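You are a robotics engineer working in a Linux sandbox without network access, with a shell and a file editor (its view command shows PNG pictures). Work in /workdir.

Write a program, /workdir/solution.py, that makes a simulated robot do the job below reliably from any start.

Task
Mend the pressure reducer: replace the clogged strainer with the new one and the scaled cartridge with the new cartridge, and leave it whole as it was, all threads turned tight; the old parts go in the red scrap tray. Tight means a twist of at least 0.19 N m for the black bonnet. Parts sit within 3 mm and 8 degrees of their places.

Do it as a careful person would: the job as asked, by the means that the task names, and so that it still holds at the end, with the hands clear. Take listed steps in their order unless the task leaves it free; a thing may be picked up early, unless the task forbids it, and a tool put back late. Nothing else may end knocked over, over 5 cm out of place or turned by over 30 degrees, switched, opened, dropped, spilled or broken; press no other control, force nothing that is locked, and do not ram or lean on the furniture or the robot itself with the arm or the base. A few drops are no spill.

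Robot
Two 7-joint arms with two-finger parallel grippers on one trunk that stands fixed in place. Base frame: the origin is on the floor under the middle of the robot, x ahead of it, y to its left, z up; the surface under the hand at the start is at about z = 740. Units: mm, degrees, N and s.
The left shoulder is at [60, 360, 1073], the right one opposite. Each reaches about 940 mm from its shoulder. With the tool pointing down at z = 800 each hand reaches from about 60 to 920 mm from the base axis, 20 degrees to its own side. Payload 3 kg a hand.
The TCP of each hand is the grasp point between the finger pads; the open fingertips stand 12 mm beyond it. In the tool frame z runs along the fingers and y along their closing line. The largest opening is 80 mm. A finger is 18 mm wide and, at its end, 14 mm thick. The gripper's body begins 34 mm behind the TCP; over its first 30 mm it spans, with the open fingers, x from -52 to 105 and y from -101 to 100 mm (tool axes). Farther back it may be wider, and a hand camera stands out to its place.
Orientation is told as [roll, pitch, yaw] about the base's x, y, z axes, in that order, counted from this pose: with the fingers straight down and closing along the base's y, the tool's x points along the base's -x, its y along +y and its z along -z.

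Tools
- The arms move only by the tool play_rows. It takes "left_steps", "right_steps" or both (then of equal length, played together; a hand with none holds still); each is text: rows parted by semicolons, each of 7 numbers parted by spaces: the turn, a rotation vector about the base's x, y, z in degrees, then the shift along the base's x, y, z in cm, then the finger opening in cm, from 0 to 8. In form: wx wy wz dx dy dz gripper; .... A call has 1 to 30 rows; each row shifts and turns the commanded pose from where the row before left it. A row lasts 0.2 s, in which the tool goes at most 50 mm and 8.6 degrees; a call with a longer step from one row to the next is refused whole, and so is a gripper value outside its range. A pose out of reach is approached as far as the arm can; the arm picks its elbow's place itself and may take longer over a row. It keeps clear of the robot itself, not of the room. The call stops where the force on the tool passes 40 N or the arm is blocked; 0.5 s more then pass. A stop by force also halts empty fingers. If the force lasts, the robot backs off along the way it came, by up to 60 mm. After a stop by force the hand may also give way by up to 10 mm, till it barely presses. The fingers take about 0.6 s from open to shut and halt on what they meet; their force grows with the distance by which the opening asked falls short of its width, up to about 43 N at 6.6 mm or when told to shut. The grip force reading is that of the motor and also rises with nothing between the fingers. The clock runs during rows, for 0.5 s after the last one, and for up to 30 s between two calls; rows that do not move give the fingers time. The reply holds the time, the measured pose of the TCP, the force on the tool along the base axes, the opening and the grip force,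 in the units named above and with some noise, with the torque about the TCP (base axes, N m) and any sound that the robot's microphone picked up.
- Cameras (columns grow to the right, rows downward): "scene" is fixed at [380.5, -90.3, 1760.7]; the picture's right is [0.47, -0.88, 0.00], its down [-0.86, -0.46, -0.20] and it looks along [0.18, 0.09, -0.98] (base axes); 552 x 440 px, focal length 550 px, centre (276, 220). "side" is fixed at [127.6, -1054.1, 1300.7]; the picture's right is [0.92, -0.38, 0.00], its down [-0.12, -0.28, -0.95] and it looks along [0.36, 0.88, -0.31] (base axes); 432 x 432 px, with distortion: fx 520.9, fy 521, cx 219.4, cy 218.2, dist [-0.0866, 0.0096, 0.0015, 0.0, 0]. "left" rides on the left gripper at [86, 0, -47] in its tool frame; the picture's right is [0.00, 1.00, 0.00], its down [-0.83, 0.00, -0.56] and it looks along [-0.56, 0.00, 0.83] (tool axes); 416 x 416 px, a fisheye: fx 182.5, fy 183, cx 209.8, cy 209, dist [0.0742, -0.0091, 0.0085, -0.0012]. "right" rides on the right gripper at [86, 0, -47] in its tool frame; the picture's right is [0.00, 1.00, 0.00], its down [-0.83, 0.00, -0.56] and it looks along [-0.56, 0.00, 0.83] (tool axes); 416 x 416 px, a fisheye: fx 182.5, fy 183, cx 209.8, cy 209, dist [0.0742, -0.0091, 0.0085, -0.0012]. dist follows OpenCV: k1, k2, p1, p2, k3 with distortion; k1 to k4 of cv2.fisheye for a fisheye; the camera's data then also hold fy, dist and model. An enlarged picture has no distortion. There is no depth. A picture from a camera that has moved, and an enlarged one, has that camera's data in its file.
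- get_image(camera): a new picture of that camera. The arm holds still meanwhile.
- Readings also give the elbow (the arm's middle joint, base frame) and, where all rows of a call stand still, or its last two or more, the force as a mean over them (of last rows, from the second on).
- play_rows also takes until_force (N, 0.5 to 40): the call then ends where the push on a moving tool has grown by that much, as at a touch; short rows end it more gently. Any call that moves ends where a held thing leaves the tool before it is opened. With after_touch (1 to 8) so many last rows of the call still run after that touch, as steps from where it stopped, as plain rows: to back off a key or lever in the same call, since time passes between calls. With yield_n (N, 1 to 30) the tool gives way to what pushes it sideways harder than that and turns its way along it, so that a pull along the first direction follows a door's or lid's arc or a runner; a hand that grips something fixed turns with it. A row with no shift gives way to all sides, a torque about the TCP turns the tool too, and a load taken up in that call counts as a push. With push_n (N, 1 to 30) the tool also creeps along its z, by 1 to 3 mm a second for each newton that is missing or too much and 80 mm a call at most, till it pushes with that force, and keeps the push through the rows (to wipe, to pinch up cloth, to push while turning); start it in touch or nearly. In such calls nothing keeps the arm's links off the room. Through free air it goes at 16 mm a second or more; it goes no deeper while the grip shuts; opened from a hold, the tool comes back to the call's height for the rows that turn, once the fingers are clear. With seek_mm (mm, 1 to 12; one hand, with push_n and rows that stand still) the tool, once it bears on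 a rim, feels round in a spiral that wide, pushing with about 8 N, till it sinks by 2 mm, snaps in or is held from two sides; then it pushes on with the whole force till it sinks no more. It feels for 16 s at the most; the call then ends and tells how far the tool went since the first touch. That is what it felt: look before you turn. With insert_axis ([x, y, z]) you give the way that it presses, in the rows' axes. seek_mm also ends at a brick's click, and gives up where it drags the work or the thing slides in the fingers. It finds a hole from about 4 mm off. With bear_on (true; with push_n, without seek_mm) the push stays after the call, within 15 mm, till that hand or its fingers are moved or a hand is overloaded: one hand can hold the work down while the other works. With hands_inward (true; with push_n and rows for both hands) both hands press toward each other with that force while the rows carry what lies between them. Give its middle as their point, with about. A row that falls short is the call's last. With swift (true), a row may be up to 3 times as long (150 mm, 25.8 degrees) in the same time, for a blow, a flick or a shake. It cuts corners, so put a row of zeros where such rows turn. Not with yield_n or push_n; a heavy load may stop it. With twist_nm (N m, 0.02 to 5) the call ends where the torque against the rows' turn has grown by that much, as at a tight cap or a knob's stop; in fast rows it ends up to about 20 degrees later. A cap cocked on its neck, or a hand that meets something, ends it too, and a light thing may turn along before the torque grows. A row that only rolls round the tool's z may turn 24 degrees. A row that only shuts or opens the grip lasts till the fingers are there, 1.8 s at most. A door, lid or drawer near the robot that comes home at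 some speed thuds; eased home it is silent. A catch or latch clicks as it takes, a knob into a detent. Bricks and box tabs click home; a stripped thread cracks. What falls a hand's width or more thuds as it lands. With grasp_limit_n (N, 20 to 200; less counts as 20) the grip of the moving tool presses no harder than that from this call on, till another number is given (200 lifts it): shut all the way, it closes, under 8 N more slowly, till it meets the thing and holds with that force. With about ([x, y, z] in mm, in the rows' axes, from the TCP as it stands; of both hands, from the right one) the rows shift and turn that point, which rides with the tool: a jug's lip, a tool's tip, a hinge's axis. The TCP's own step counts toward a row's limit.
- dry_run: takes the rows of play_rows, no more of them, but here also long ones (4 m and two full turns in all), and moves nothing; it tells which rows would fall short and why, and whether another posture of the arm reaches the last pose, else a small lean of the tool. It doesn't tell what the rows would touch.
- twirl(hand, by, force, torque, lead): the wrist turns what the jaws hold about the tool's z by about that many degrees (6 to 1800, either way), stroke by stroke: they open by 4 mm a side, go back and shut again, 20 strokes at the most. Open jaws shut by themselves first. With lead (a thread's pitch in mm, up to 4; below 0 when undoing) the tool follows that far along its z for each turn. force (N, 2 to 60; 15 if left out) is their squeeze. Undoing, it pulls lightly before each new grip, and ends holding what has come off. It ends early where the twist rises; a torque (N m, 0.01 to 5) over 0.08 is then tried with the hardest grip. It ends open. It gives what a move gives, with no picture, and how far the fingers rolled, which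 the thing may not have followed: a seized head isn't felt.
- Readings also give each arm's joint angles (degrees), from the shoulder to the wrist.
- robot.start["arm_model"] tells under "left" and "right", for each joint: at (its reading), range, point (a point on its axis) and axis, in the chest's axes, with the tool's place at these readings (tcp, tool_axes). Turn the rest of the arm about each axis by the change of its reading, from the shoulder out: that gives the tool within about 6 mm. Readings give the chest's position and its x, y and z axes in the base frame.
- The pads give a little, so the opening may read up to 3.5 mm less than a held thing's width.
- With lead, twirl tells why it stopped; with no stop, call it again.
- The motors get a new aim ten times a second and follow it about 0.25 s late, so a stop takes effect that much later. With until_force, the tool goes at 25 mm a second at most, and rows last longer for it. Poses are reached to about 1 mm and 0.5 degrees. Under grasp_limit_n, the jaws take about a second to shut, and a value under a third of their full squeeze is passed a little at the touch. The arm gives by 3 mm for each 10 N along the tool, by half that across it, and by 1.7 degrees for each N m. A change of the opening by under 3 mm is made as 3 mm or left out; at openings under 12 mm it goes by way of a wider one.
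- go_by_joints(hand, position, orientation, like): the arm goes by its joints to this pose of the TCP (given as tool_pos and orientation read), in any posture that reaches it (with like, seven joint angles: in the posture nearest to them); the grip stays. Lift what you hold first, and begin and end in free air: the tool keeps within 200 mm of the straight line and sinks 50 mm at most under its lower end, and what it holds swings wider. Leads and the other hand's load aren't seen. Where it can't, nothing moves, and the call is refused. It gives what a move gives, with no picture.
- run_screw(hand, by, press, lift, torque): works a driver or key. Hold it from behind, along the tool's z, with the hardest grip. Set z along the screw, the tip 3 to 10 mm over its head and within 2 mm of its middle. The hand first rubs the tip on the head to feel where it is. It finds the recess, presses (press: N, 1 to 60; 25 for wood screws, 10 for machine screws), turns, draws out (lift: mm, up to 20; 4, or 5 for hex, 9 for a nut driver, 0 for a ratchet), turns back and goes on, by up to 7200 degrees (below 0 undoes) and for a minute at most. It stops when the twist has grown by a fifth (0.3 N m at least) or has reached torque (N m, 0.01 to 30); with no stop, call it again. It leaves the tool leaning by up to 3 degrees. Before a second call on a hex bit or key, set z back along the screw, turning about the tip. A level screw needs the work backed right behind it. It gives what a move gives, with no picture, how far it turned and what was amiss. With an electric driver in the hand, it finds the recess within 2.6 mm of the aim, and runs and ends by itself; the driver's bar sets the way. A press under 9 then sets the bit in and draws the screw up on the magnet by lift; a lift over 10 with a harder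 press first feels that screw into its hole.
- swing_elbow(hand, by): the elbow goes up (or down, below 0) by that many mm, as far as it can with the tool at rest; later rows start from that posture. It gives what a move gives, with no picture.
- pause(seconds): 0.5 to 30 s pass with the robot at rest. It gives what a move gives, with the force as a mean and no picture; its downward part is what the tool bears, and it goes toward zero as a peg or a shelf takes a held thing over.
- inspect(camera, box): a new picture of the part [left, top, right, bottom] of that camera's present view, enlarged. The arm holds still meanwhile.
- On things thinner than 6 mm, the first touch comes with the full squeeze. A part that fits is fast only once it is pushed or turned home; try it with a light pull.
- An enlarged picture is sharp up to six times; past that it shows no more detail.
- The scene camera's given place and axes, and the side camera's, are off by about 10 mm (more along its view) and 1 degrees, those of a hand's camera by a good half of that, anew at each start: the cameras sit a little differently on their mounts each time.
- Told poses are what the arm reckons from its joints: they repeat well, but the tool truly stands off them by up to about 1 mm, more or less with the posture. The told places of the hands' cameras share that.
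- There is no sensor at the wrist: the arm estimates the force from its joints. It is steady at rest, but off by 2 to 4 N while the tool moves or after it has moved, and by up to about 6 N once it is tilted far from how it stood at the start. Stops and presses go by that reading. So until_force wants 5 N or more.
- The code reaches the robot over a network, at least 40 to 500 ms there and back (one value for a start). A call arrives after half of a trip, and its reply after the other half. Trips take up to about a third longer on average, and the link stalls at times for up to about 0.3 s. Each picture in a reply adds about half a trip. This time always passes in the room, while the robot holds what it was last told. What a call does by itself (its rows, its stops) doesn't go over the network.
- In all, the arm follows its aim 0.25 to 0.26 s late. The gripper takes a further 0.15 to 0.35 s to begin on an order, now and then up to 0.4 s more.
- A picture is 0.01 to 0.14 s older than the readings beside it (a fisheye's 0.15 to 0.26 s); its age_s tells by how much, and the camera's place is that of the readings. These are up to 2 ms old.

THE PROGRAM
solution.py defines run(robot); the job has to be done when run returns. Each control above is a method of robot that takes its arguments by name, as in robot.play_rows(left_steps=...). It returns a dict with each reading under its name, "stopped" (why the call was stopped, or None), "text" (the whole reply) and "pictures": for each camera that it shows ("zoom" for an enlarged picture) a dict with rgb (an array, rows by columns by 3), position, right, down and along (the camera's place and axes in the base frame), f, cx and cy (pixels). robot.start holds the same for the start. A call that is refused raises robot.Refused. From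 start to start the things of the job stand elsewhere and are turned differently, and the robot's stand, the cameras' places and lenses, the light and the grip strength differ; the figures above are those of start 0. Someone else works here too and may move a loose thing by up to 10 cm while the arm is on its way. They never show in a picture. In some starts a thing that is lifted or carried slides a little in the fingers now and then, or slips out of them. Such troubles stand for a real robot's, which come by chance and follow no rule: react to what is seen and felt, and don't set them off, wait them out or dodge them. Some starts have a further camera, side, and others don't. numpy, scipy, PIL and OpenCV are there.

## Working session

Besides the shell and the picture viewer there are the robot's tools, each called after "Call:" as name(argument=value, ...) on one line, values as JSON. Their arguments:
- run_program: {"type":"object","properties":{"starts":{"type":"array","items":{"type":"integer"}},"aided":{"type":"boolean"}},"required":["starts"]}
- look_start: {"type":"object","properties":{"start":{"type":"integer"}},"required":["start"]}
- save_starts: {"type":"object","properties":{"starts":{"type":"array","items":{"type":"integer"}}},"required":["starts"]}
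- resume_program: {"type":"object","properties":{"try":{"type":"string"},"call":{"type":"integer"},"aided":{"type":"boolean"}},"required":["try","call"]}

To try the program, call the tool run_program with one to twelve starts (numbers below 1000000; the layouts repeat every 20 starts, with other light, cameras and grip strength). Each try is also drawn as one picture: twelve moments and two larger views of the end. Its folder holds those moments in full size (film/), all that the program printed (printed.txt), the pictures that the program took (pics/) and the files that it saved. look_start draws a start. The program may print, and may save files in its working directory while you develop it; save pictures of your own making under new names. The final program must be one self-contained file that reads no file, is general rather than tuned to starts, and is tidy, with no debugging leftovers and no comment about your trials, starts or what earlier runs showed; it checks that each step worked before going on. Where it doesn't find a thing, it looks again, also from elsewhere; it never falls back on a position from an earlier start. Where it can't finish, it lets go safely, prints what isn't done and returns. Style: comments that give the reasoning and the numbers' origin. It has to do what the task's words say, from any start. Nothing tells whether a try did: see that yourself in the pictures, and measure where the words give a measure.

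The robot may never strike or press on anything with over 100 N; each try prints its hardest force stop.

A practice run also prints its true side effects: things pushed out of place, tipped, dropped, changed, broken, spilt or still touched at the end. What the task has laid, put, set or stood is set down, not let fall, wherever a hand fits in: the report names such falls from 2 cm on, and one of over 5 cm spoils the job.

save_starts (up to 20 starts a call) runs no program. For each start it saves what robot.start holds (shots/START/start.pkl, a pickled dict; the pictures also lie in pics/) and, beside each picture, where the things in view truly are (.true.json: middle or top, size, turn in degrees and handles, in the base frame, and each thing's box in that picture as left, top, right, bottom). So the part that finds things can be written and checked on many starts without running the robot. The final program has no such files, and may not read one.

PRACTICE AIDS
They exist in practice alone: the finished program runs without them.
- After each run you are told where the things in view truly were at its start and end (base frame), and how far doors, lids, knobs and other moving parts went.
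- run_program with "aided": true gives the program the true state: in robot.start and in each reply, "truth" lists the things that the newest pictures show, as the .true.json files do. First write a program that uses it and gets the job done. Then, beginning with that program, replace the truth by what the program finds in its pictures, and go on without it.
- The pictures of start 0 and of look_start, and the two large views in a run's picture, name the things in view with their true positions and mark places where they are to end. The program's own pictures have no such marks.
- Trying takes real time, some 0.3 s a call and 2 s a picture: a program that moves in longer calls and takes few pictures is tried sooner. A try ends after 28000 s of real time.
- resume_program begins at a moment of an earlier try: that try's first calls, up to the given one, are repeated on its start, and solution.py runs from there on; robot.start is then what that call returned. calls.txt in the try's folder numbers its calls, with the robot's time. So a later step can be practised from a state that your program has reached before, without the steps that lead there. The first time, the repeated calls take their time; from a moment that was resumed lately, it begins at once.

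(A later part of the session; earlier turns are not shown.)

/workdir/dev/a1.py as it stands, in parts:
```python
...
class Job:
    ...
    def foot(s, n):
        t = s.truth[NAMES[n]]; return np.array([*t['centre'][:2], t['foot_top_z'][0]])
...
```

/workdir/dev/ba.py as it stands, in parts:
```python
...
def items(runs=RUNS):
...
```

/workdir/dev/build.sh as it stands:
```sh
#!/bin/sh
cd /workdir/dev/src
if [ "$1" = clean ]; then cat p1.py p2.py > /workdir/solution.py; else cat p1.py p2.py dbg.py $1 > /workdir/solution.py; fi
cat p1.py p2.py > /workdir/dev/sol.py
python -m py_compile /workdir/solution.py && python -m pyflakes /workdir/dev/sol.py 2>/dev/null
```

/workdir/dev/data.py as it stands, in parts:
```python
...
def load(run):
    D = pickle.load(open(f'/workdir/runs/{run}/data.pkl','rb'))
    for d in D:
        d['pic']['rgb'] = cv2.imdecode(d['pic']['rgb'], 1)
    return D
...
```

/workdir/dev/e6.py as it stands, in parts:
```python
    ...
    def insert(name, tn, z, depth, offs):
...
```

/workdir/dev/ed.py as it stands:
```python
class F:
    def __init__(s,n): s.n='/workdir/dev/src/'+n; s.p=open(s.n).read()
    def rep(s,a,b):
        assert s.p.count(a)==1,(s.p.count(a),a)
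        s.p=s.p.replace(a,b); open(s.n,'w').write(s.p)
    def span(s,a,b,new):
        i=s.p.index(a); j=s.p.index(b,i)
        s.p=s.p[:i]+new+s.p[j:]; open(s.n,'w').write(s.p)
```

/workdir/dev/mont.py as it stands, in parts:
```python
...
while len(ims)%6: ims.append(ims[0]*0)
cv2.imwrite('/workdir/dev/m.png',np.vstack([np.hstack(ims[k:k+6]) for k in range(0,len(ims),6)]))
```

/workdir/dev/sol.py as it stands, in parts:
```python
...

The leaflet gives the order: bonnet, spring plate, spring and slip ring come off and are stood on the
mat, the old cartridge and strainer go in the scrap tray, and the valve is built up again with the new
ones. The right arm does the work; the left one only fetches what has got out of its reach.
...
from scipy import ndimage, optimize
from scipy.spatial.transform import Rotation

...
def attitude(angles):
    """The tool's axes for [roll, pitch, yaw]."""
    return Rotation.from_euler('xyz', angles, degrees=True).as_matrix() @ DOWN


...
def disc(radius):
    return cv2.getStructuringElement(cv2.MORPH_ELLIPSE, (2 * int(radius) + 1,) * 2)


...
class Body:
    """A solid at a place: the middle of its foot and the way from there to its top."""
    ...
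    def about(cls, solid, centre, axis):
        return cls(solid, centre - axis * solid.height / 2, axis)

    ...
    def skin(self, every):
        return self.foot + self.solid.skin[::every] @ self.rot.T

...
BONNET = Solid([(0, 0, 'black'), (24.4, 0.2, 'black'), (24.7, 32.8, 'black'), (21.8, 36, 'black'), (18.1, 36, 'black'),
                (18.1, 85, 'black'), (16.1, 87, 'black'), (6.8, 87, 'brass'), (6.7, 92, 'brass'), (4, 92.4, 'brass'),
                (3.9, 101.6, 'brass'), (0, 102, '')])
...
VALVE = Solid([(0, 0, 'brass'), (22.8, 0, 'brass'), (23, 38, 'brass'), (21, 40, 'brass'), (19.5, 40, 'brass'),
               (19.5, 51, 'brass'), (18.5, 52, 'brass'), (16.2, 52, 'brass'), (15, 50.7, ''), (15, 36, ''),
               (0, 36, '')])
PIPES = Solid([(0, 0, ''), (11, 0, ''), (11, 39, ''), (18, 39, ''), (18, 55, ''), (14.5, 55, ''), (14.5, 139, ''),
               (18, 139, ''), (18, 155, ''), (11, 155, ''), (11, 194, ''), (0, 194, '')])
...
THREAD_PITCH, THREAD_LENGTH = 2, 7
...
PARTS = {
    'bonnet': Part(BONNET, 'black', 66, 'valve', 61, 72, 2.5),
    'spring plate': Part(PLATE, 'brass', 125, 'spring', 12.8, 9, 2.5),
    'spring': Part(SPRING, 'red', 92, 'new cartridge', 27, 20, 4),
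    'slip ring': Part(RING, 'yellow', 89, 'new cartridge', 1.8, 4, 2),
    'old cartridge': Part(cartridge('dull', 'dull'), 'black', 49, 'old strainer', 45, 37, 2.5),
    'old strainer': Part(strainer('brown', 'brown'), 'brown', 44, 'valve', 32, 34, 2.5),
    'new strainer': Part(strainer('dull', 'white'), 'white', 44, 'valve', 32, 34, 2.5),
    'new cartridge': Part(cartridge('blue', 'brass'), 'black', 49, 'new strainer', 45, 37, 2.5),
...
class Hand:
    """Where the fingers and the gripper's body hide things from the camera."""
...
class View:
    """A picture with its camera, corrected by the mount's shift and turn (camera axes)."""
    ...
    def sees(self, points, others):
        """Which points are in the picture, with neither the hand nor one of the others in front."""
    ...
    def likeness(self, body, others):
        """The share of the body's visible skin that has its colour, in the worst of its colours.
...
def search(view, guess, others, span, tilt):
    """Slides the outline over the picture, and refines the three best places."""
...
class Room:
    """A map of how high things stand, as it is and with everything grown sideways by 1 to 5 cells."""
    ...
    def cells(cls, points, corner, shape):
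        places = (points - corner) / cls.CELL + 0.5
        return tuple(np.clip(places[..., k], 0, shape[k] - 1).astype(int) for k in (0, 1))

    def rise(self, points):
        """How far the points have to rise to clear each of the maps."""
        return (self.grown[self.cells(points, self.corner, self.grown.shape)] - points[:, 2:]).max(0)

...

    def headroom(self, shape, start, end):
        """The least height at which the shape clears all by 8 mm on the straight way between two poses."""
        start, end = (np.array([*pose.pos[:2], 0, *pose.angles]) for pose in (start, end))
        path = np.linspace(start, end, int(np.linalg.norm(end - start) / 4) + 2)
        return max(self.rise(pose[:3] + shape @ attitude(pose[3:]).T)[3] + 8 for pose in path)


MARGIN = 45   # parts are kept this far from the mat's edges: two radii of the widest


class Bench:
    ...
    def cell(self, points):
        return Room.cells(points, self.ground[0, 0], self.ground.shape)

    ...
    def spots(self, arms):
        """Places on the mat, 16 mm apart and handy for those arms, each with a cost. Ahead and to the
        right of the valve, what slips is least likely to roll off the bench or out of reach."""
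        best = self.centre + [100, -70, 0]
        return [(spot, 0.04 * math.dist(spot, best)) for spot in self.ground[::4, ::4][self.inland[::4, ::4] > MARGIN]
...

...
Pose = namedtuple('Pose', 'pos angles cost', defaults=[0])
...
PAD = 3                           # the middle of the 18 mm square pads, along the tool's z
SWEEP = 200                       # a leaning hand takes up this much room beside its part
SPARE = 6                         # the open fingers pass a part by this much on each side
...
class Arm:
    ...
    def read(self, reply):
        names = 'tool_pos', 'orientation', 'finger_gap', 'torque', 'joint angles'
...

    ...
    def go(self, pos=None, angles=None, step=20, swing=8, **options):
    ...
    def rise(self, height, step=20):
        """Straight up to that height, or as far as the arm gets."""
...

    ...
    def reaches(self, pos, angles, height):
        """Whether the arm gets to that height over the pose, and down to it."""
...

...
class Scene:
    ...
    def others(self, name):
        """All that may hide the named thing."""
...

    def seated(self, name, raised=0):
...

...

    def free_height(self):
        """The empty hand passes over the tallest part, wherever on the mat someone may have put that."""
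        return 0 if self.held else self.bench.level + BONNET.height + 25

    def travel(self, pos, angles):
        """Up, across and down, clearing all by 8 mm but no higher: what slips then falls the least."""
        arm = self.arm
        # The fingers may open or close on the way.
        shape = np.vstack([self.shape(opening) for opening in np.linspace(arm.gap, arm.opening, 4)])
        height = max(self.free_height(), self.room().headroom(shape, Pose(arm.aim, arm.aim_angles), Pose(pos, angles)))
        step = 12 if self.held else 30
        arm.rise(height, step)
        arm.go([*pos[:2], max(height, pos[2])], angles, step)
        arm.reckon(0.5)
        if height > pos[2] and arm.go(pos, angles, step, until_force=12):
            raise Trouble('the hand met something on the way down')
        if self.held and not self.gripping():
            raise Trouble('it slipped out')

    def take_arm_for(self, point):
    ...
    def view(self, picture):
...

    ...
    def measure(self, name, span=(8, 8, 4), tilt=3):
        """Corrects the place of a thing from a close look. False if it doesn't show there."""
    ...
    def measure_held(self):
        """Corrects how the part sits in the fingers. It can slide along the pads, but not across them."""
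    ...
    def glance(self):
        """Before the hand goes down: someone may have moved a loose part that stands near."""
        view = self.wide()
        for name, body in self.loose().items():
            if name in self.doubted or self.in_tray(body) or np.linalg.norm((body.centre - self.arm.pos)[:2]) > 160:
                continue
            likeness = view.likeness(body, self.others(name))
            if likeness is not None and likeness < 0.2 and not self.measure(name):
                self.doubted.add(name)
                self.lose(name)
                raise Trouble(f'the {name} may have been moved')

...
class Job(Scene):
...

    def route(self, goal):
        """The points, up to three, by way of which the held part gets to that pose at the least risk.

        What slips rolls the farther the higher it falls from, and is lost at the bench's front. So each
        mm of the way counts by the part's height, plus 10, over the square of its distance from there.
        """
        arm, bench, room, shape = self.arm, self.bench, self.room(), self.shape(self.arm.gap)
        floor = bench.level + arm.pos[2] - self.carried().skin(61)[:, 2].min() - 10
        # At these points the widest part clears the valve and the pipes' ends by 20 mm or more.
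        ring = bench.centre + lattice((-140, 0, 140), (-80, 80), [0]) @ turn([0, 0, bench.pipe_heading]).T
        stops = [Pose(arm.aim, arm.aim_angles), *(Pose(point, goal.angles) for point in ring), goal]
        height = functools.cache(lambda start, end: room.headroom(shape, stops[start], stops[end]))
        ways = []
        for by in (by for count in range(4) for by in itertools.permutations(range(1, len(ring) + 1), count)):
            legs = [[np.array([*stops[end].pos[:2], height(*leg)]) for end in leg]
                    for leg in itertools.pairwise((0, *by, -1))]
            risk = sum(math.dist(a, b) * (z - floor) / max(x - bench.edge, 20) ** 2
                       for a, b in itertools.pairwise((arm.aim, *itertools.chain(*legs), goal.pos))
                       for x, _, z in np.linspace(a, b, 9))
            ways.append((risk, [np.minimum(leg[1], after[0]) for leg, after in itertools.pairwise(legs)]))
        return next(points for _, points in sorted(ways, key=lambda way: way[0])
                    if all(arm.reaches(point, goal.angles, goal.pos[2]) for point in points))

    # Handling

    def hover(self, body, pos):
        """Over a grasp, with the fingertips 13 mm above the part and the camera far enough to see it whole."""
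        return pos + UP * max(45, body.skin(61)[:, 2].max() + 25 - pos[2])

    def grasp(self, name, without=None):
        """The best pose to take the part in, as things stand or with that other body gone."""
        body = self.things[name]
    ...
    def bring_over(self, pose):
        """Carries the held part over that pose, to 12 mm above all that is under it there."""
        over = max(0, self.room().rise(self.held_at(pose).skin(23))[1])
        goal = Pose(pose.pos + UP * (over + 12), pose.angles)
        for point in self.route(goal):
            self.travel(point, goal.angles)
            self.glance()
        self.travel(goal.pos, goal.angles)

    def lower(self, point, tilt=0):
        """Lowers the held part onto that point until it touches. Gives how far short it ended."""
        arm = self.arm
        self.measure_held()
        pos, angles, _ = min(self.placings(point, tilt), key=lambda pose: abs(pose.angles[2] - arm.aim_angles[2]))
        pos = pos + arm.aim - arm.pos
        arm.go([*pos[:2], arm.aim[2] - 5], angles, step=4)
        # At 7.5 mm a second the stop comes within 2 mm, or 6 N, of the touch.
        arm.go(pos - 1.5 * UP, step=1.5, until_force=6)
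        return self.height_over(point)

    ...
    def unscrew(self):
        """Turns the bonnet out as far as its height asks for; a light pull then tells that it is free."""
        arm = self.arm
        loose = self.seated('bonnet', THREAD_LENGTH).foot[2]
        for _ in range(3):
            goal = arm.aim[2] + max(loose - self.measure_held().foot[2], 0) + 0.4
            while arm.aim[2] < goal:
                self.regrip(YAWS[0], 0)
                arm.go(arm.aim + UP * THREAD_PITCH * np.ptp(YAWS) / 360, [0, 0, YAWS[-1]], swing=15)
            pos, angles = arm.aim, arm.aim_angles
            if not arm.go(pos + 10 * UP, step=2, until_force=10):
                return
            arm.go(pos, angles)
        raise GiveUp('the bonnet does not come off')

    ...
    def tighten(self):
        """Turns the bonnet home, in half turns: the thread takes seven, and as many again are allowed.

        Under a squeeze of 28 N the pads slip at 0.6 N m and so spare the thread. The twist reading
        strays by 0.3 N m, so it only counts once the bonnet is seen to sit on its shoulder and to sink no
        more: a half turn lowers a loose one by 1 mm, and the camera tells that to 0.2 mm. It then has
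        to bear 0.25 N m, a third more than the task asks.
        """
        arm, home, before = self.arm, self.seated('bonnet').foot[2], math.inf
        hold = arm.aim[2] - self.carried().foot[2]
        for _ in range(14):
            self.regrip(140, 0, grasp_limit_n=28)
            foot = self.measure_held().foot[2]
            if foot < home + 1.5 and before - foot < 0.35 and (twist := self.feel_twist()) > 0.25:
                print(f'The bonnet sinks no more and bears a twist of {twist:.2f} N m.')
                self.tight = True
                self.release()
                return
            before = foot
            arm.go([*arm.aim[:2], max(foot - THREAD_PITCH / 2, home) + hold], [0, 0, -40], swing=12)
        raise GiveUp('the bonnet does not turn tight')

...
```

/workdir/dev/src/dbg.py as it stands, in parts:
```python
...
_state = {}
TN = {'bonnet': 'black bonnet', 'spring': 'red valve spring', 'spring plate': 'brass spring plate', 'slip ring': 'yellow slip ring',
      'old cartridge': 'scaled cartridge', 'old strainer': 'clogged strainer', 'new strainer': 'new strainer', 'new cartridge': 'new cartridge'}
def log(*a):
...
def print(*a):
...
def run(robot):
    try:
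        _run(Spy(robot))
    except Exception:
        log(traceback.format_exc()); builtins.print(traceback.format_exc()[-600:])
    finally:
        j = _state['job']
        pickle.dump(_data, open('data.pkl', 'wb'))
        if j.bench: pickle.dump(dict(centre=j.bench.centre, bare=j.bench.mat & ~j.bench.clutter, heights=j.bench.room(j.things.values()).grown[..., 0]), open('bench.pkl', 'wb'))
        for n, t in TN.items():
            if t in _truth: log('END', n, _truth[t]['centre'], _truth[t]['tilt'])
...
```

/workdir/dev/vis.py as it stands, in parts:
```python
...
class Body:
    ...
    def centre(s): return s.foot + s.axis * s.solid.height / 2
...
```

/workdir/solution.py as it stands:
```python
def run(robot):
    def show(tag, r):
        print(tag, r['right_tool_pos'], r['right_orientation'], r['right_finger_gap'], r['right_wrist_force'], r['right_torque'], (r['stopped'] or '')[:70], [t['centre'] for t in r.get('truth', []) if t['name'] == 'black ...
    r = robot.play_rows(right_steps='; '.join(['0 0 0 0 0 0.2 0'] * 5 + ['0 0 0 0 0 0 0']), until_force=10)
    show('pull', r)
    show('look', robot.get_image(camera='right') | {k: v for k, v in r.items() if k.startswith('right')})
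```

```bash
cd /workdir && cat > dev/fa.py <<'E'
import glob,re,pickle,sys,numpy as np,cv2
sys.path.insert(0,'/workdir/dev')
import sol
from sol import *
TN = {'bonnet': 'black bonnet', 'spring': 'red valve spring', 'spring plate': 'brass spring plate', 'slip ring': 'yellow slip ring','old cartridge': 'scaled cartridge', 'old strainer': 'clogged strainer', 'new strainer': 'new strainer', 'new cartridge': 'new cartridge'}
def solid(n): return PARTS[n].solid if n in PARTS else dict(valve=VALVE,pipes=PIPES)[n]
for f in sorted(glob.glob('runs/04[1-8]*/log.txt')+glob.glob('runs/05*/log.txt')):
    L=open(f).read().split('\n'); D=None
    for i,l in enumerate(L):
        m=re.search(r'Trouble: the ([a-z ]+) may have been moved',l)
        if not m: continue
        k=re.search(r'fit #(\d+) .*shift \[(.*?)\] err \[(.*?)\]',L[i-1])
        if not k: continue
        D=D or pickle.load(open(f.replace('log.txt','data.pkl'),'rb'))
        j=int(k[1])
        while D[j]['pic'].get('model')!='fisheye': j-=1
        d=D[j]; p=dict(d['pic']); p['rgb']=cv2.imdecode(p['rgb'],1)
        v=View(p,d['mount'],Hand(d['pos'],d['rot'],d['gap']),d['mat'])
        B={n:Body.about(solid(n),ft+ax*solid(n).height/2,ax) for n,(ft,ax) in d['things'].items()}
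        b=B.pop(m[1]); o=list(B.values())
        if d['held']: ft,ax=d['carried']; o.append(Body.about(solid(d['held']),ft+ax*solid(d['held']).height/2,ax))
        pts=b.skin(len(b.solid.skin)//700+1)
        off=np.linalg.norm(np.array(k[3].split(),float)-np.array(k[2].split(),float))
        print(f[5:-8],m[1],'off %d'%off,'held',d['held'],'seen %.2f of %.2f'%(v.sees(pts,[b,*o]).mean(),0),'lik',v.likeness(b,o))
E
python dev/fa.py 2>&1 | cut -c1-130
```

```text
041_start1246 spring plate off 0 held None seen 0.06 of 0.00 lik 0.19133706
041_start1251 new strainer off 82 held None seen 0.44 of 0.00 lik 0.0
047_start2367 spring plate off 63 held None seen 0.47 of 0.00 lik 0.0
047_start2368 spring plate off 1 held None seen 0.03 of 0.00 lik 0.10459981
048_start2373 spring plate off 1 held slip ring seen 0.04 of 0.00 lik 0.0
048_start2375 new cartridge off 42 held None seen 0.37 of 0.00 lik 0.0
048_start2376 new strainer off 52 held None seen 0.43 of 0.00 lik 0.0
048_start2379 new strainer off 25 held None seen 0.44 of 0.00 lik 0.19194266
050_start2366 new cartridge off 81 held None seen 0.42 of 0.00 lik 0.0
050_start3004 slip ring off 0 held old strainer seen 0.03 of 0.00 lik 0.0
051_start3000 slip ring off 87 held None seen 0.55 of 0.00 lik 0.0
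051_start3003 slip ring off 0 held old strainer seen 0.03 of 0.00 lik 0.0030659959
051_start3006 new cartridge off 1 held slip ring seen 0.02 of 0.00 lik 0.10686653
051_start3006 new strainer off 1 held old cartridge seen 0.15 of 0.00 lik 0.030724386
051_start3006 spring plate off 107 held new cartridge seen 0.45 of 0.00 lik 0.0
051_start3006 spring off 45 held new cartridge seen 0.06 of 0.00 lik 0.0
051_start3006 spring off 0 held slip ring seen 0.06 of 0.00 lik 0.0
051_start3008 spring plate off 79 held spring seen 0.43 of 0.00 lik 0.0
```

```bash
cd /workdir && awk '$1>1560 && $1<1726' runs/051_start3006/log.txt | grep -v "idn\|confirm" | cut -c1-175; echo; awk '$1>545 && $1<640' runs/051_start3008/log.txt | grep -v "confirm" | cut -c1-175 | head -30
```

```text
1564.4     fit #256 new strainer sc 0.64 foot [586.3  14.9 783.7] tilt 0.3 shift [ 0.4  0.4 -0.2] err [ 0.4 -0.2 -0.8] 0
1564.4   short by -0.21
1564.4   release new strainer r [586.4  14.9 828.7] [-0.2  0.1  5. ] 36.2
1569.4     fit #257 new strainer sc 0.71 foot [585.8  14.8 783.7] tilt 0.4 shift [-0.4 -0.1  0.1] err [ 0.9 -0.2  0.2] 0
1569.4 PICK NEW CARTRIDGE r [586.5  15.  874.1] [-0.1  0.2  5. ] 50.2
1569.4     chose [ 647.2 -158.   796.5] [0 0 5] cost 0.13 clear 20
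1574.8     fit #259 new cartridge sc 0.68 foot [ 647.1 -158.1  739.1] tilt 0.3 shift [ 0.2 -0.1 -0.3] err [ 1.3 -0.1 -0.4] 0
1582.3   fit new cartridge r [ 647.7 -157.7  796.6] [0.  0.  5.1] 14.0
1582.3     chose [586.   15.2 846.4] [0. 0. 5.] cost 0.05 clear 20
1582.3   route new cartridge [  62.  -173.    56.3] [  82.4 -138.6   71. ] [80.   1.4 87.6] [  0.6   0.4 151.5] yaw 5.0 5.0 edge -156.0 cpu 0.31
1592.4     fit #262 spring plate sc 0.0 foot [671.  -77.9 741.1] tilt 0.1 shift [6.6 2.8 1.1] err [   8.  -104.9    0.1] 51
1592.4 PRINT Trouble: the spring plate may have been moved
1592.4 RECOVER NEW CARTRIDGE r [665.   16.4 829.1] [-0.1  0.1  5.1] 13.8
1598.0 FIND SPRING PLATE r [665.3  16.3 857.3] [0.  0.1 5.1] 13.8
1606.8   found True cpu 8.09
1606.8   fit new cartridge r [662.8  26.1 850.5] [ 0.1 -0.1  0. ] 13.8
1606.8     chose [586.   15.2 846.4] [0. 0. 5.] cost 0.15 clear 20
1606.8   route new cartridge [ 77.4  11.4 111.2] [  0.6   0.4 151.5] yaw 0.0 5.0 edge -156.0 cpu 0.29
1614.5     fit #267 new strainer sc 0.73 foot [584.3  14.8 784.4] tilt 0.4 shift [-1.5  0.   0.6] err [ 0.4 -0.2  0.9] 0
1614.5   lower new cartridge r [586.2  14.9 891.3] [0.1 0.2 5. ] 13.8
1614.5     fit #268 new cartridge sc 0.0 foot [586.   14.1 825.6] tilt 0.4 shift [ 0.4 -0.7 -8.2] err [-11.   -3.1   0.1] 27
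1614.5     fit #268 new cartridge sc 0.02 foot [595.8  15.1 821.2] tilt 3.4 shift [  8.5   1.1 -12.7] err [-2.8 -1.4 -4.4] 27
1622.3      >> [585.5, 15.5, 861.3] [0.1, -0.1, 5.0] 13.5 [-0.6, 1.0, 1.6] ['stopped in row 20 (right hand): the force on the tool changed by as much as was asked; the command
1622.3     fit #269 new cartridge sc 0.0 foot [589.9  15.2 800.3] tilt 1.2 shift [ 5.1 -0.5 -3.5] err [-16.8  -3.3  -3.2] 55
1622.3     fit #269 new cartridge sc 0.0 foot [590.2  15.7 798.2] tilt 3.0 shift [ 6.4 -0.3 -5.7] err [-15.5  -3.2  -5.4] 55
1622.3   short by 14.91
1640.5     fit #270 new cartridge sc 0.0 foot [584.5  14.1 800.4] tilt 1.0 shift [ 0.8  1.  -2.7] err [-22.   -2.   -4.1] 59
1640.5     fit #270 new cartridge sc 0.0 foot [594.1  13.  799.5] tilt 3.0 shift [11.1  0.9 -3.6] err [-11.7  -2.   -5.1] 59
1640.5 PRINT new cartridge: it does not go home as it is held
1640.5   park new cartridge r [584.6  13.4 860.5] [ 0.2 -0.1  4.4] 13.5
1640.5     chose [490.  -64.8 797.4] [0. 0. 5.] cost 8.5 clear 20
1640.5   spot tilt 0 [-96. -80.   0.] [0. 0. 5.] then [] cpu 0.39
1640.5   route new cartridge [ -0.8  -1.5 120.6] [80.   1.4 88.1] [  82.4 -138.6   73.4] [ -77.5 -141.4   65.4] [-95.4 -79.6  69.5] yaw 4.4 5.0 edge -156.0 cpu 0.32
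1656.3     fit #273 spring sc 0.0 foot [714.3 -97.5 740.7] tilt 0.1 shift [ 2.4 -1.2  0.6] err [-8.7 42.5  0.7] 0
1656.3 PRINT Trouble: the spring may have been moved
1656.3 RECOVER NEW CARTRIDGE r [ 667.5 -123.6  812.9] [-0.1  0.3  5.3] 13.5
1662.9 FIND SPRING r [ 667.3 -124.2  842.8] [-0.1  0.3  5.3] 13.5
1678.9   found True cpu 21.37
1678.9   fit new cartridge r [ 722.1 -140.3  860.3] [0.  0.1 0.1] 13.5
1678.9     chose [586.   15.2 846.4] [0. 0. 5.] cost 0.15 clear 20
1678.9   route new cartridge [ 136.8 -155.   120.8] [ 80.    1.4 106.2] [  0.6   0.4 152.1] yaw 0.05 5.0 edge -156.0 cpu 0.33
1698.9     fit #278 new strainer sc 0.72 foot [585.2  14.  784.3] tilt 0.2 shift [ 0.9 -0.8 -0. ] err [0.3 0.  0.8] 0
1698.9   lower new cartridge r [585.9  15.  891.6] [0.2 0.1 4.8] 13.5
1698.9     fit #279 new cartridge sc 0.0 foot [589.2  14.4 830.2] tilt 0.6 shift [ 3.9 -0.5 -3.9] err [-18.7  -2.8  -4.3] 56
1698.9     fit #279 new cartridge sc 0.0 foot [594.8  16.  825.4] tilt 2.9 shift [10.8  1.4 -8.8] err [-11.8  -0.9  -9.2] 56
1706.7      >> [585.9, 14.7, 861.0] [-0.2, -0.2, 5.2] 13.5 [-1.4, -1.5, 1.4] ['stopped in row 20 (right hand): the force on the tool changed by as much as was asked; the comma
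1706.7     fit #280 new cartridge sc 0.0 foot [587.6  13.7 809.4] tilt 0.3 shift [ 2.1 -0.3  5.9] err [-20.3  -3.1   4.9] 56
1706.7     fit #280 new cartridge sc 0.0 foot [594.3  14.5 794.9] tilt 3.9 shift [10.6  1.2 -8.7] err [-11.9  -1.6  -9.7] 56
1706.7   short by 14.61
1725.1     fit #281 new cartridge sc 0.0 foot [588.7  16.5 801.5] tilt 0.9 shift [ 1.6  0.5 -2.4] err [-21.   -2.1  -4. ] 59
1725.1     fit #281 new cartridge sc 0.0 foot [599.   16.9 800.4] tilt 2.1 shift [12.3  1.4 -3.4] err [-10.4  -1.2  -5.1] 59
1725.1 PRINT new cartridge: it does not go home as it is held
1725.1   park new cartridge r [587.7  16.9 861.3] [-0.3 -0.1  5.6] 13.5
1725.1     chose [490.  -64.8 797.4] [0. 0. 5.] cost 8.5 clear 20
1725.1   spot tilt 0 [-96. -80.   0.] [0. 0. 5.] then [] cpu 0.4
1725.1   route new cartridge [  2.3   2.  121.4] [80.   1.4 88.1] [  82.4 -138.6   73.4] [ -77.5 -141.4   65.4] [-95.4 -79.6  69.5] yaw 5.6 5.0 edge -156.0 cpu 0.33

 554.9 SLIP! bonnet [452.2, -223.0, 829.0]
 554.9 PRINT Trouble: the held thing left the tool
 554.9 RECOVER BONNET r [ 452.2 -223.   829. ] [0.1 0.  5. ] 36.2
 559.3   park bonnet r [ 452.1 -223.2  859.2] [0. 0. 5.] 36.2
 559.3     chose [439.4 -53.  813.5] [0. 0. 5.] cost 8.89 clear 20
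 559.3   spot tilt 0 [-96.  32.   0.] [0. 0. 5.] then [] cpu 1.38
 559.3   route bonnet [ -82.8 -137.9  118.6] [-80.    1.4  81.1] [-95.7  32.1  85.1] yaw 5.0 5.0 edge -152.0 cpu 0.43
 567.8   lower bonnet r [439.2 -53.6 825.6] [0.1 0.  5. ] 36.0
 567.8     fit #106 bonnet sc 0.49 foot [438.4 -51.2 744. ] tilt 2.1 shift [-0.9  0.7 -8.6] err [-0.2  0.1  1. ] 3
 571.2     fit #107 bonnet sc 0.62 foot [439.  -52.4 741.1] tilt 2.2 shift [-0.5 -0.2 -0.3] err [-0.4 -0.3  0.1] 2
 571.2   short by 0.0
 571.2   release bonnet r [440.4 -54.7 823. ] [0. 0. 5.] 36.0
 575.5     fit #108 bonnet sc 0.64 foot [439.4 -55.2 740.2] tilt 0.1 shift [ 0.3 -2.8 -0.9] err [ 0.3 -0.2  0.2] 0
 575.5 PICK NEW CARTRIDGE r [439.5 -55.2 869. ] [-0.4 -0.2  5. ] 61.0
 575.5     chose [ 572.5 -198.4  765.1] [  0.    0.  -35.4] cost 35.64 clear 20
 581.8     fit #110 new cartridge sc 0.66 foot [ 601.9 -219.4  750.7] tilt 77.5 hd 145 shift [ 0.  -0.1 -0.4] err [ 0.5 -0.7  0.1] 77
 588.4   park new cartridge r [ 572.2 -198.   764.4] [  0.1  -0.1 -35.3] 36.8
 588.4      dry right hand would fall short: row 10 (row 10: joint 5 at its end (1 is at the shoulder); short by 56.0 mm and 2.0 degrees
 588.4     chose [ 521.5 -245.8  780.3] [  0.   65.6 170. ] cost 11.68 clear 4
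 588.4   spot tilt 0 [ -16. -160.    0.] [  0.   65.6 170. ] then [] cpu 0.58
 588.4   route new cartridge [  37.5 -113.4   24.3] [ -13.5 -160.8   51.9] yaw -35.49 170.0 edge -152.0 cpu 0.39
 593.8 SLIP! new cartridge [572.4, -198.4, 795.4]
 593.8 PRINT Trouble: the held thing left the tool
 593.8 RECOVER NEW CARTRIDGE r [ 572.4 -198.4  795.4] [  0.1   0.  -35.3] 0.0
 599.5 FIND NEW CARTRIDGE r [ 572.2 -198.7  825.4] [  0.1   0.  -35.3] 20.0
 599.5     idn #112 new cartridge sc 0.08 foot [530.2 -99.1 747.8] tilt 1.3 shift [2.6 1.6 1.4] err [-49.4 103.6  20.3] 77
 599.5     idn #113 new cartridge sc 0.22 foot [ 640.6 -415.1  771.9] tilt 106.5 hd -46 shift [-2.7  1.7  2.7] err [  81.3 -232.3    6.5] 77
 599.5     idn #114 new cartridge sc 0.25 foot [ 567.8 -435.8  770.6] tilt 105.2 hd -64 shift [-3.  -8.4  1. ] err [   1.1 -258.5    5.9] 77
 599.5     idn #115 new cartridge sc 0.26 foot [ 620.  -419.7  769.9] tilt 108.0 hd -52 shift [-1.6 -0.7 -0. ] err [  58.4 -238.8    3.8] 77
 599.5     idn #116 new cartridge sc 0.23 foot [ 580.4 -444.   762.9] tilt 97.7 hd -82 shift [-2.5  0.1 -1.9] err [   5.5 -269.9    1.9] 77
```

```bash
cd /workdir && python - <<'E'
import pickle,numpy as np,cv2
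D=pickle.load(open('runs/051_start3006/data.pkl','rb'))
ims=[]
for d in D:
    if 1570<d['t']<1615:
        t=d['truth']
        print(round(d['t'],1),d['pic'].get('model'),np.round(d['pos']),'plate',t['brass spring plate']['centre'],t['brass spring plate']['tilt'],'cart',t['new cartridge']['centre'],t['new cartridge']['tilt'], 'spring',t['red valve spring']['centre'])
        if d['pic'].get('model')=='fisheye': ims.append(cv2.resize(cv2.imdecode(d['pic']['rgb'],1)[30:330,58:358,::-1],(450,450)))
cv2.imwrite('dev/m.png',np.hstack(ims[:4]))
E
python - <<'E'
import glob,re,numpy as np
# slides in the fingers that the first look before lowering found, in tries without forced drops
S=[]
for f in glob.glob('/workdir/runs/0[2-5]*/log.txt'):
    T=open(f).read()
    if 'SLIP!' in T: continue
    L=T.split('\n')
    for i,l in enumerate(L[:-1]):
        if re.search(r'\s lower ',l):
            m=re.search(r'fit #\d+ ([a-z ]+) sc ([\d.]+) .* tilt ([\d.]+) .*shift \[(.*?)\]',L[i+1])
            if m:
                s=np.array(m[4].split(),float)
                if np.linalg.norm(s)>3 or float(m[2])<0.35: S.append((f[14:-8],m[1],m[2],m[3],s.tolist()))
print(len(S)); [print(*s) for s in S[:40]]
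E
```

```text
1574.8 fisheye [ 647. -158.  841.] plate [664.0, -81.0, 751.0] 0 cart [646.0, -158.0, 769.0] 0 spring [712.0, -96.0, 760.0]
1574.8 None [ 647. -158.  841.] plate [664.0, -81.0, 751.0] 0 cart [646.0, -158.0, 769.0] 0 spring [712.0, -96.0, 760.0]
1587.0 fisheye [ 668. -124.  811.] plate [664.0, -81.0, 751.0] 0 cart [667.0, -123.0, 772.0] 0 spring [712.0, -96.0, 760.0]
1592.4 fisheye [665.  16. 829.] plate [663.0, 26.0, 752.0] 51 cart [664.0, 17.0, 790.0] 0 spring [712.0, -96.0, 760.0]
1592.4 None [665.  16. 829.] plate [663.0, 27.0, 752.0] 51 cart [664.0, 17.0, 790.0] 0 spring [712.0, -96.0, 760.0]
1598.0 fisheye [665.  16. 857.] plate [663.0, 27.0, 752.0] 51 cart [664.0, 16.0, 818.0] 0 spring [712.0, -96.0, 760.0]
1598.0 None [665.  16. 857.] plate [663.0, 27.0, 752.0] 51 cart [664.0, 16.0, 818.0] 0 spring [712.0, -96.0, 760.0]
1598.0 None [665.  16. 857.] plate [663.0, 27.0, 752.0] 51 cart [664.0, 16.0, 818.0] 0 spring [712.0, -96.0, 760.0]
1606.8 None [663.  26. 850.] plate [663.0, 27.0, 752.0] 51 cart [662.0, 26.0, 812.0] 0 spring [712.0, -96.0, 760.0]
1614.5 None [586.  15. 891.] plate [663.0, 27.0, 752.0] 51 cart [597.0, 17.0, 855.0] 27 spring [712.0, -96.0, 760.0]
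1614.5 None [586.  15. 891.] plate [663.0, 27.0, 752.0] 51 cart [597.0, 17.0, 855.0] 27 spring [712.0, -96.0, 760.0]
10
022_start17 spring 0.62 1.0 [0.3, 3.7, -3.0]
021_start16 spring 0.7 3.2 [-2.1, -0.9, -3.2]
021_start17 spring 0.63 0.2 [-3.3, 0.9, -0.7]
021_start9 spring 0.63 0.5 [3.4, 0.8, -1.7]
021_start10 bonnet 0.56 0.9 [-1.1, 0.5, -4.0]
021_start10 spring plate 0.67 0.2 [-0.0, 0.6, -3.6]
021_start10 spring 0.6 1.2 [0.1, 1.1, -3.9]
021_start3 spring 0.59 0.7 [0.1, 4.1, -5.4]
021_start0 spring 0.61 1.2 [2.5, 1.5, -1.0]
023_start4 new cartridge 0.66 0.3 [-0.2, -0.2, -5.0]
```

View /workdir/dev/m.png

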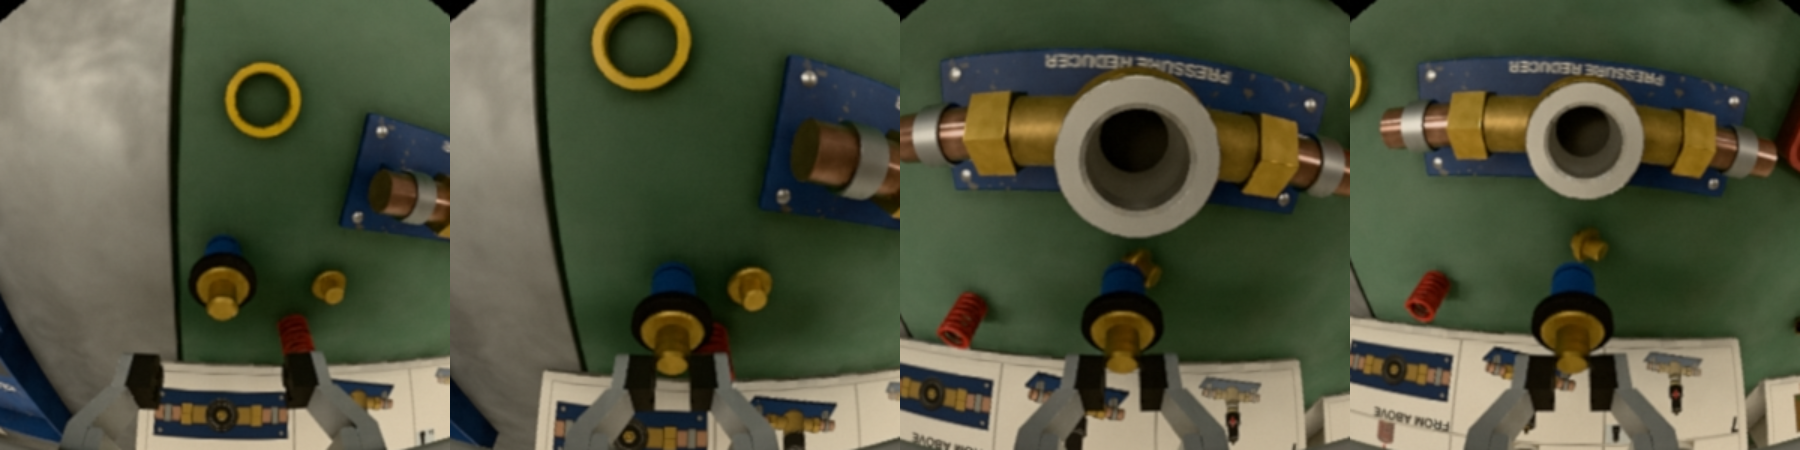

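```bash
cd /workdir/dev && python - <<'E'
from ed import F
f=F('p2.py')
f.span('''    def headroom(self, shape, start, end):''','''
MARGIN = 45''','')
f.span('''    def free_height(self):''','''        step = 12 if self.held else 30''','''    def free_height(self):
        """The empty hand passes over the tallest part, wherever on the mat someone may have put that."""
        return 0 if self.held else self.bench.level + BONNET.height + 25

    def headroom(self, start, end):
        """The least height that clears all on the straight way between two poses: by 8 mm, or by as
        much as a held part can slide down. The fingers may open or close on the way."""
        arm, room = self.arm, self.room()
        shape = np.vstack([self.shape(opening) for opening in np.linspace(arm.gap, arm.opening, 4)])
        start, end = (np.array([*pose.pos[:2], 0, *pose.angles]) for pose in (start, end))
        path = np.linspace(start, end, int(np.linalg.norm(end - start) / 4) + 2)
        height = max(room.rise(pose[:3] + shape @ attitude(pose[3:]).T)[3] for pose in path)
        return max(height + (SLIDE if self.held else 8), self.free_height())

    def travel(self, pos, angles):
        """Up, across and down, and no higher than need be: what slips then falls the least."""
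        arm = self.arm
        height = self.headroom(Pose(arm.aim, arm.aim_angles), Pose(pos, angles))
''')
f.rep('''SWEEP = 200 ''','''SLIDE = 18                        # a part that slides down by the pads' length is out of them
SWEEP = 200 ''')
f.span('''            likeness = view.likeness(body, self.others(name))
            if likeness is not None''','''                self.doubted.add(name)''','''            others = self.others(name)
            shows = view.sees(body.skin(23), [body, *others]).mean() > 0.2   # nearly half of its near side
            if shows and (view.likeness(body, others) or 0) < 0.2 and not self.measure(name):
''')
f.span('''    def route(self, goal):''','''    # Handling''','''    def route(self, goal):
        """The corners of the way on which the held part, should it slip, is least likely to be lost.

        On the bare mat it would mostly stay on its feet, the more so from low down. On anything else it
        would topple and roll away. In front of the valve that is towards the bench's edge, so the way
        counts fivefold there. A corner costs as much as 40 mm of the safest way.
        """
        arm, bench = self.arm, self.bench
        under = cv2.dilate(self.room().grown[..., 4], disc(int(self.in_hand.solid.radius // Room.CELL))) - bench.level
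        stops = np.array([goal.pos, arm.aim, *(spot for spot, _ in bench.spots([arm]) if under[bench.cell(spot)] < 1)])
        legs = np.linspace(stops[:, None, :2], stops[:, :2], 40)
        heights = under[bench.cell(legs)]
        risks = (0.05 + heights.max(0) / 300 + (heights > 1)) * np.where(legs[..., 0] < bench.centre[0], 5, 1)
        costs = risks.mean(0) * np.linalg.norm(legs[-1] - legs[0], axis=-1) + 2
        _, onward = csgraph.dijkstra(costs, indices=0, return_predecessors=True)
        at, corners = 1, []
        while at := onward[at]:
            corners.append(Pose(stops[at], goal.angles))
        levels = [self.headroom(*leg) for leg in itertools.pairwise([Pose(arm.aim, arm.aim_angles), *corners, goal])]
        points = [np.array([*corner.pos[:2], min(both)]) for corner, both in zip(corners, itertools.pairwise(levels))]
        return points if all(arm.reaches(point, goal.angles, max(levels)) for point in points) else []

''')
f.rep('''        places = (points - corner) / cls.CELL + 0.5''','''        places = (points[..., :2] - corner[:2]) / cls.CELL + 0.5''')
f.rep('''"""Carries the held part over that pose, to 12 mm above all that is under it there."""''','''"""Carries the held part over that pose, and clear of all that is under it there."""''')
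f.rep("UP * (over + 12), pose.angles)","UP * (over + SLIDE), pose.angles)")
f.rep('''        arm.go([*pos[:2], arm.aim[2] - 5], angles, step=4)''','''        arm.go([*pos[:2], arm.aim[2]], angles, step=4)''')
f.span('''        """Turns the bonnet out as far as''','''            while arm.aim[2] < goal:''','''        """Turns the bonnet out as far as its height asks for; a light pull then tells that it is free.
        One that has fallen back only rests on the thread and would jam if turned, so it is pulled first."""
        arm = self.arm
        loose = self.seated('bonnet', THREAD_LENGTH).foot[2]
        for pulls in range(4):
            missing = max(loose - self.measure_held().foot[2], 0)
            goal = arm.aim[2] + (missing + 0.4 if pulls or missing > THREAD_LENGTH / 2 else 0)
''')
f.rep("if foot < home + 1.5 and before","if foot < home + THREAD_LENGTH / 2 and before")
f.rep('''so it only counts once the bonnet is seen to sit on its shoulder and to sink no
        more: a half''','''so it only counts once the bonnet is seen to be well down the thread and to sink no
        more: a half''')
g=F('p1.py')
g.rep("from scipy.spatial.transform import Rotation","from scipy.sparse import csgraph\nfrom scipy.spatial.transform import Rotation")
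E
cd /workdir; dev/build.sh x8.py; awk 'length>120' dev/sol.py; grep -n "def clearance" -A10 dev/src/p2.py; grep -n "def lower" -A12 dev/src/p2.py; grep -n "def tighten" -A24 dev/src/p2.py
```

```text
43:    def clearance(self, points):
44-        """How far they could stray sideways, up to 20 mm. Below zero they touch something."""
45-        return self.CELL * (np.sum(self.rise(points) <= 0) - 1)
46-
47-
48-MARGIN = 45   # parts are kept this far from the mat's edges: two radii of the widest
49-
50-
51-class Bench:
52-    """The bench round the valve. Whatever hides the green mat in all the views counts as in the way."""
53-
873:    def lower(self, point, tilt=0):
874-        """Lowers the held part onto that point until it touches. Gives how far short it ended."""
875-        arm = self.arm
876-        self.measure_held()
877-        pos, angles, _ = min(self.placings(point, tilt), key=lambda pose: abs(pose.angles[2] - arm.aim_angles[2]))
878-        pos = pos + arm.aim - arm.pos
879-        arm.go([*pos[:2], arm.aim[2]], angles, step=4)
880-        # At 7.5 mm a second the stop comes within 2 mm, or 6 N, of the touch.
881-        arm.go(pos - 1.5 * UP, step=1.5, until_force=6)
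882-        return self.height_over(point)
883-
884-    def height_over(self, point):
885-        body = self.measure_held()
1007:    def tighten(self):
1008-        """Turns the bonnet home, in half turns: the thread takes seven, and as many again are allowed.
1009-
1010-        Under a squeeze of 28 N the pads slip at 0.6 N m and so spare the thread. The twist reading
1011-        strays by 0.3 N m, so it only counts once the bonnet is seen to be well down the thread and to sink no
1012-        more: a half turn lowers a loose one by 1 mm, and the camera tells that to 0.2 mm. It then has
1013-        to bear 0.25 N m, a third more than the task asks.
1014-        """
1015-        arm, home, before = self.arm, self.seated('bonnet').foot[2], math.inf
1016-        hold = arm.aim[2] - self.carried().foot[2]
1017-        for _ in range(14):
1018-            self.regrip(140, 0, grasp_limit_n=28)
1019-            foot = self.measure_held().foot[2]
1020-            if foot < home + THREAD_LENGTH / 2 and before - foot < 0.35 and (twist := self.feel_twist()) > 0.25:
1021-                print(f'The bonnet sinks no more and bears a twist of {twist:.2f} N m.')
1022-                self.tight = True
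1023-                self.release()
1024-                return
1025-            before = foot
1026-            arm.go([*arm.aim[:2], max(foot - THREAD_PITCH / 2, home) + hold], [0, 0, -40], swing=12)
1027-        raise GiveUp('the bonnet does not turn tight')
1028-
1029-    # The whole
1030-
1031-    def is_done(self, verb, name):
```

```bash
cd /workdir/dev && python - <<'E'
from ed import F
f=F('p2.py')
f.span('''        Under a squeeze of 28 N''','''        """
        arm, home, before''','''        Under a squeeze of 28 N the pads slip at 0.6 N m and so spare the thread. The twist reading strays
        by 0.3 N m, so it only counts once the bonnet is seen to be well down the thread and to sink no
        more: a half turn lowers a loose one by 1 mm, and the camera tells that to 0.2 mm. It then has
        to bear 0.25 N m, a third more than the task asks.
''')
E
cd /workdir; sed -i 's/^SEED, RATE, MOST = .*/SEED, RATE, MOST = 12, 0.25, 4/' dev/src/x8.py; dev/build.sh x8.py
```

```text
(no output)
```

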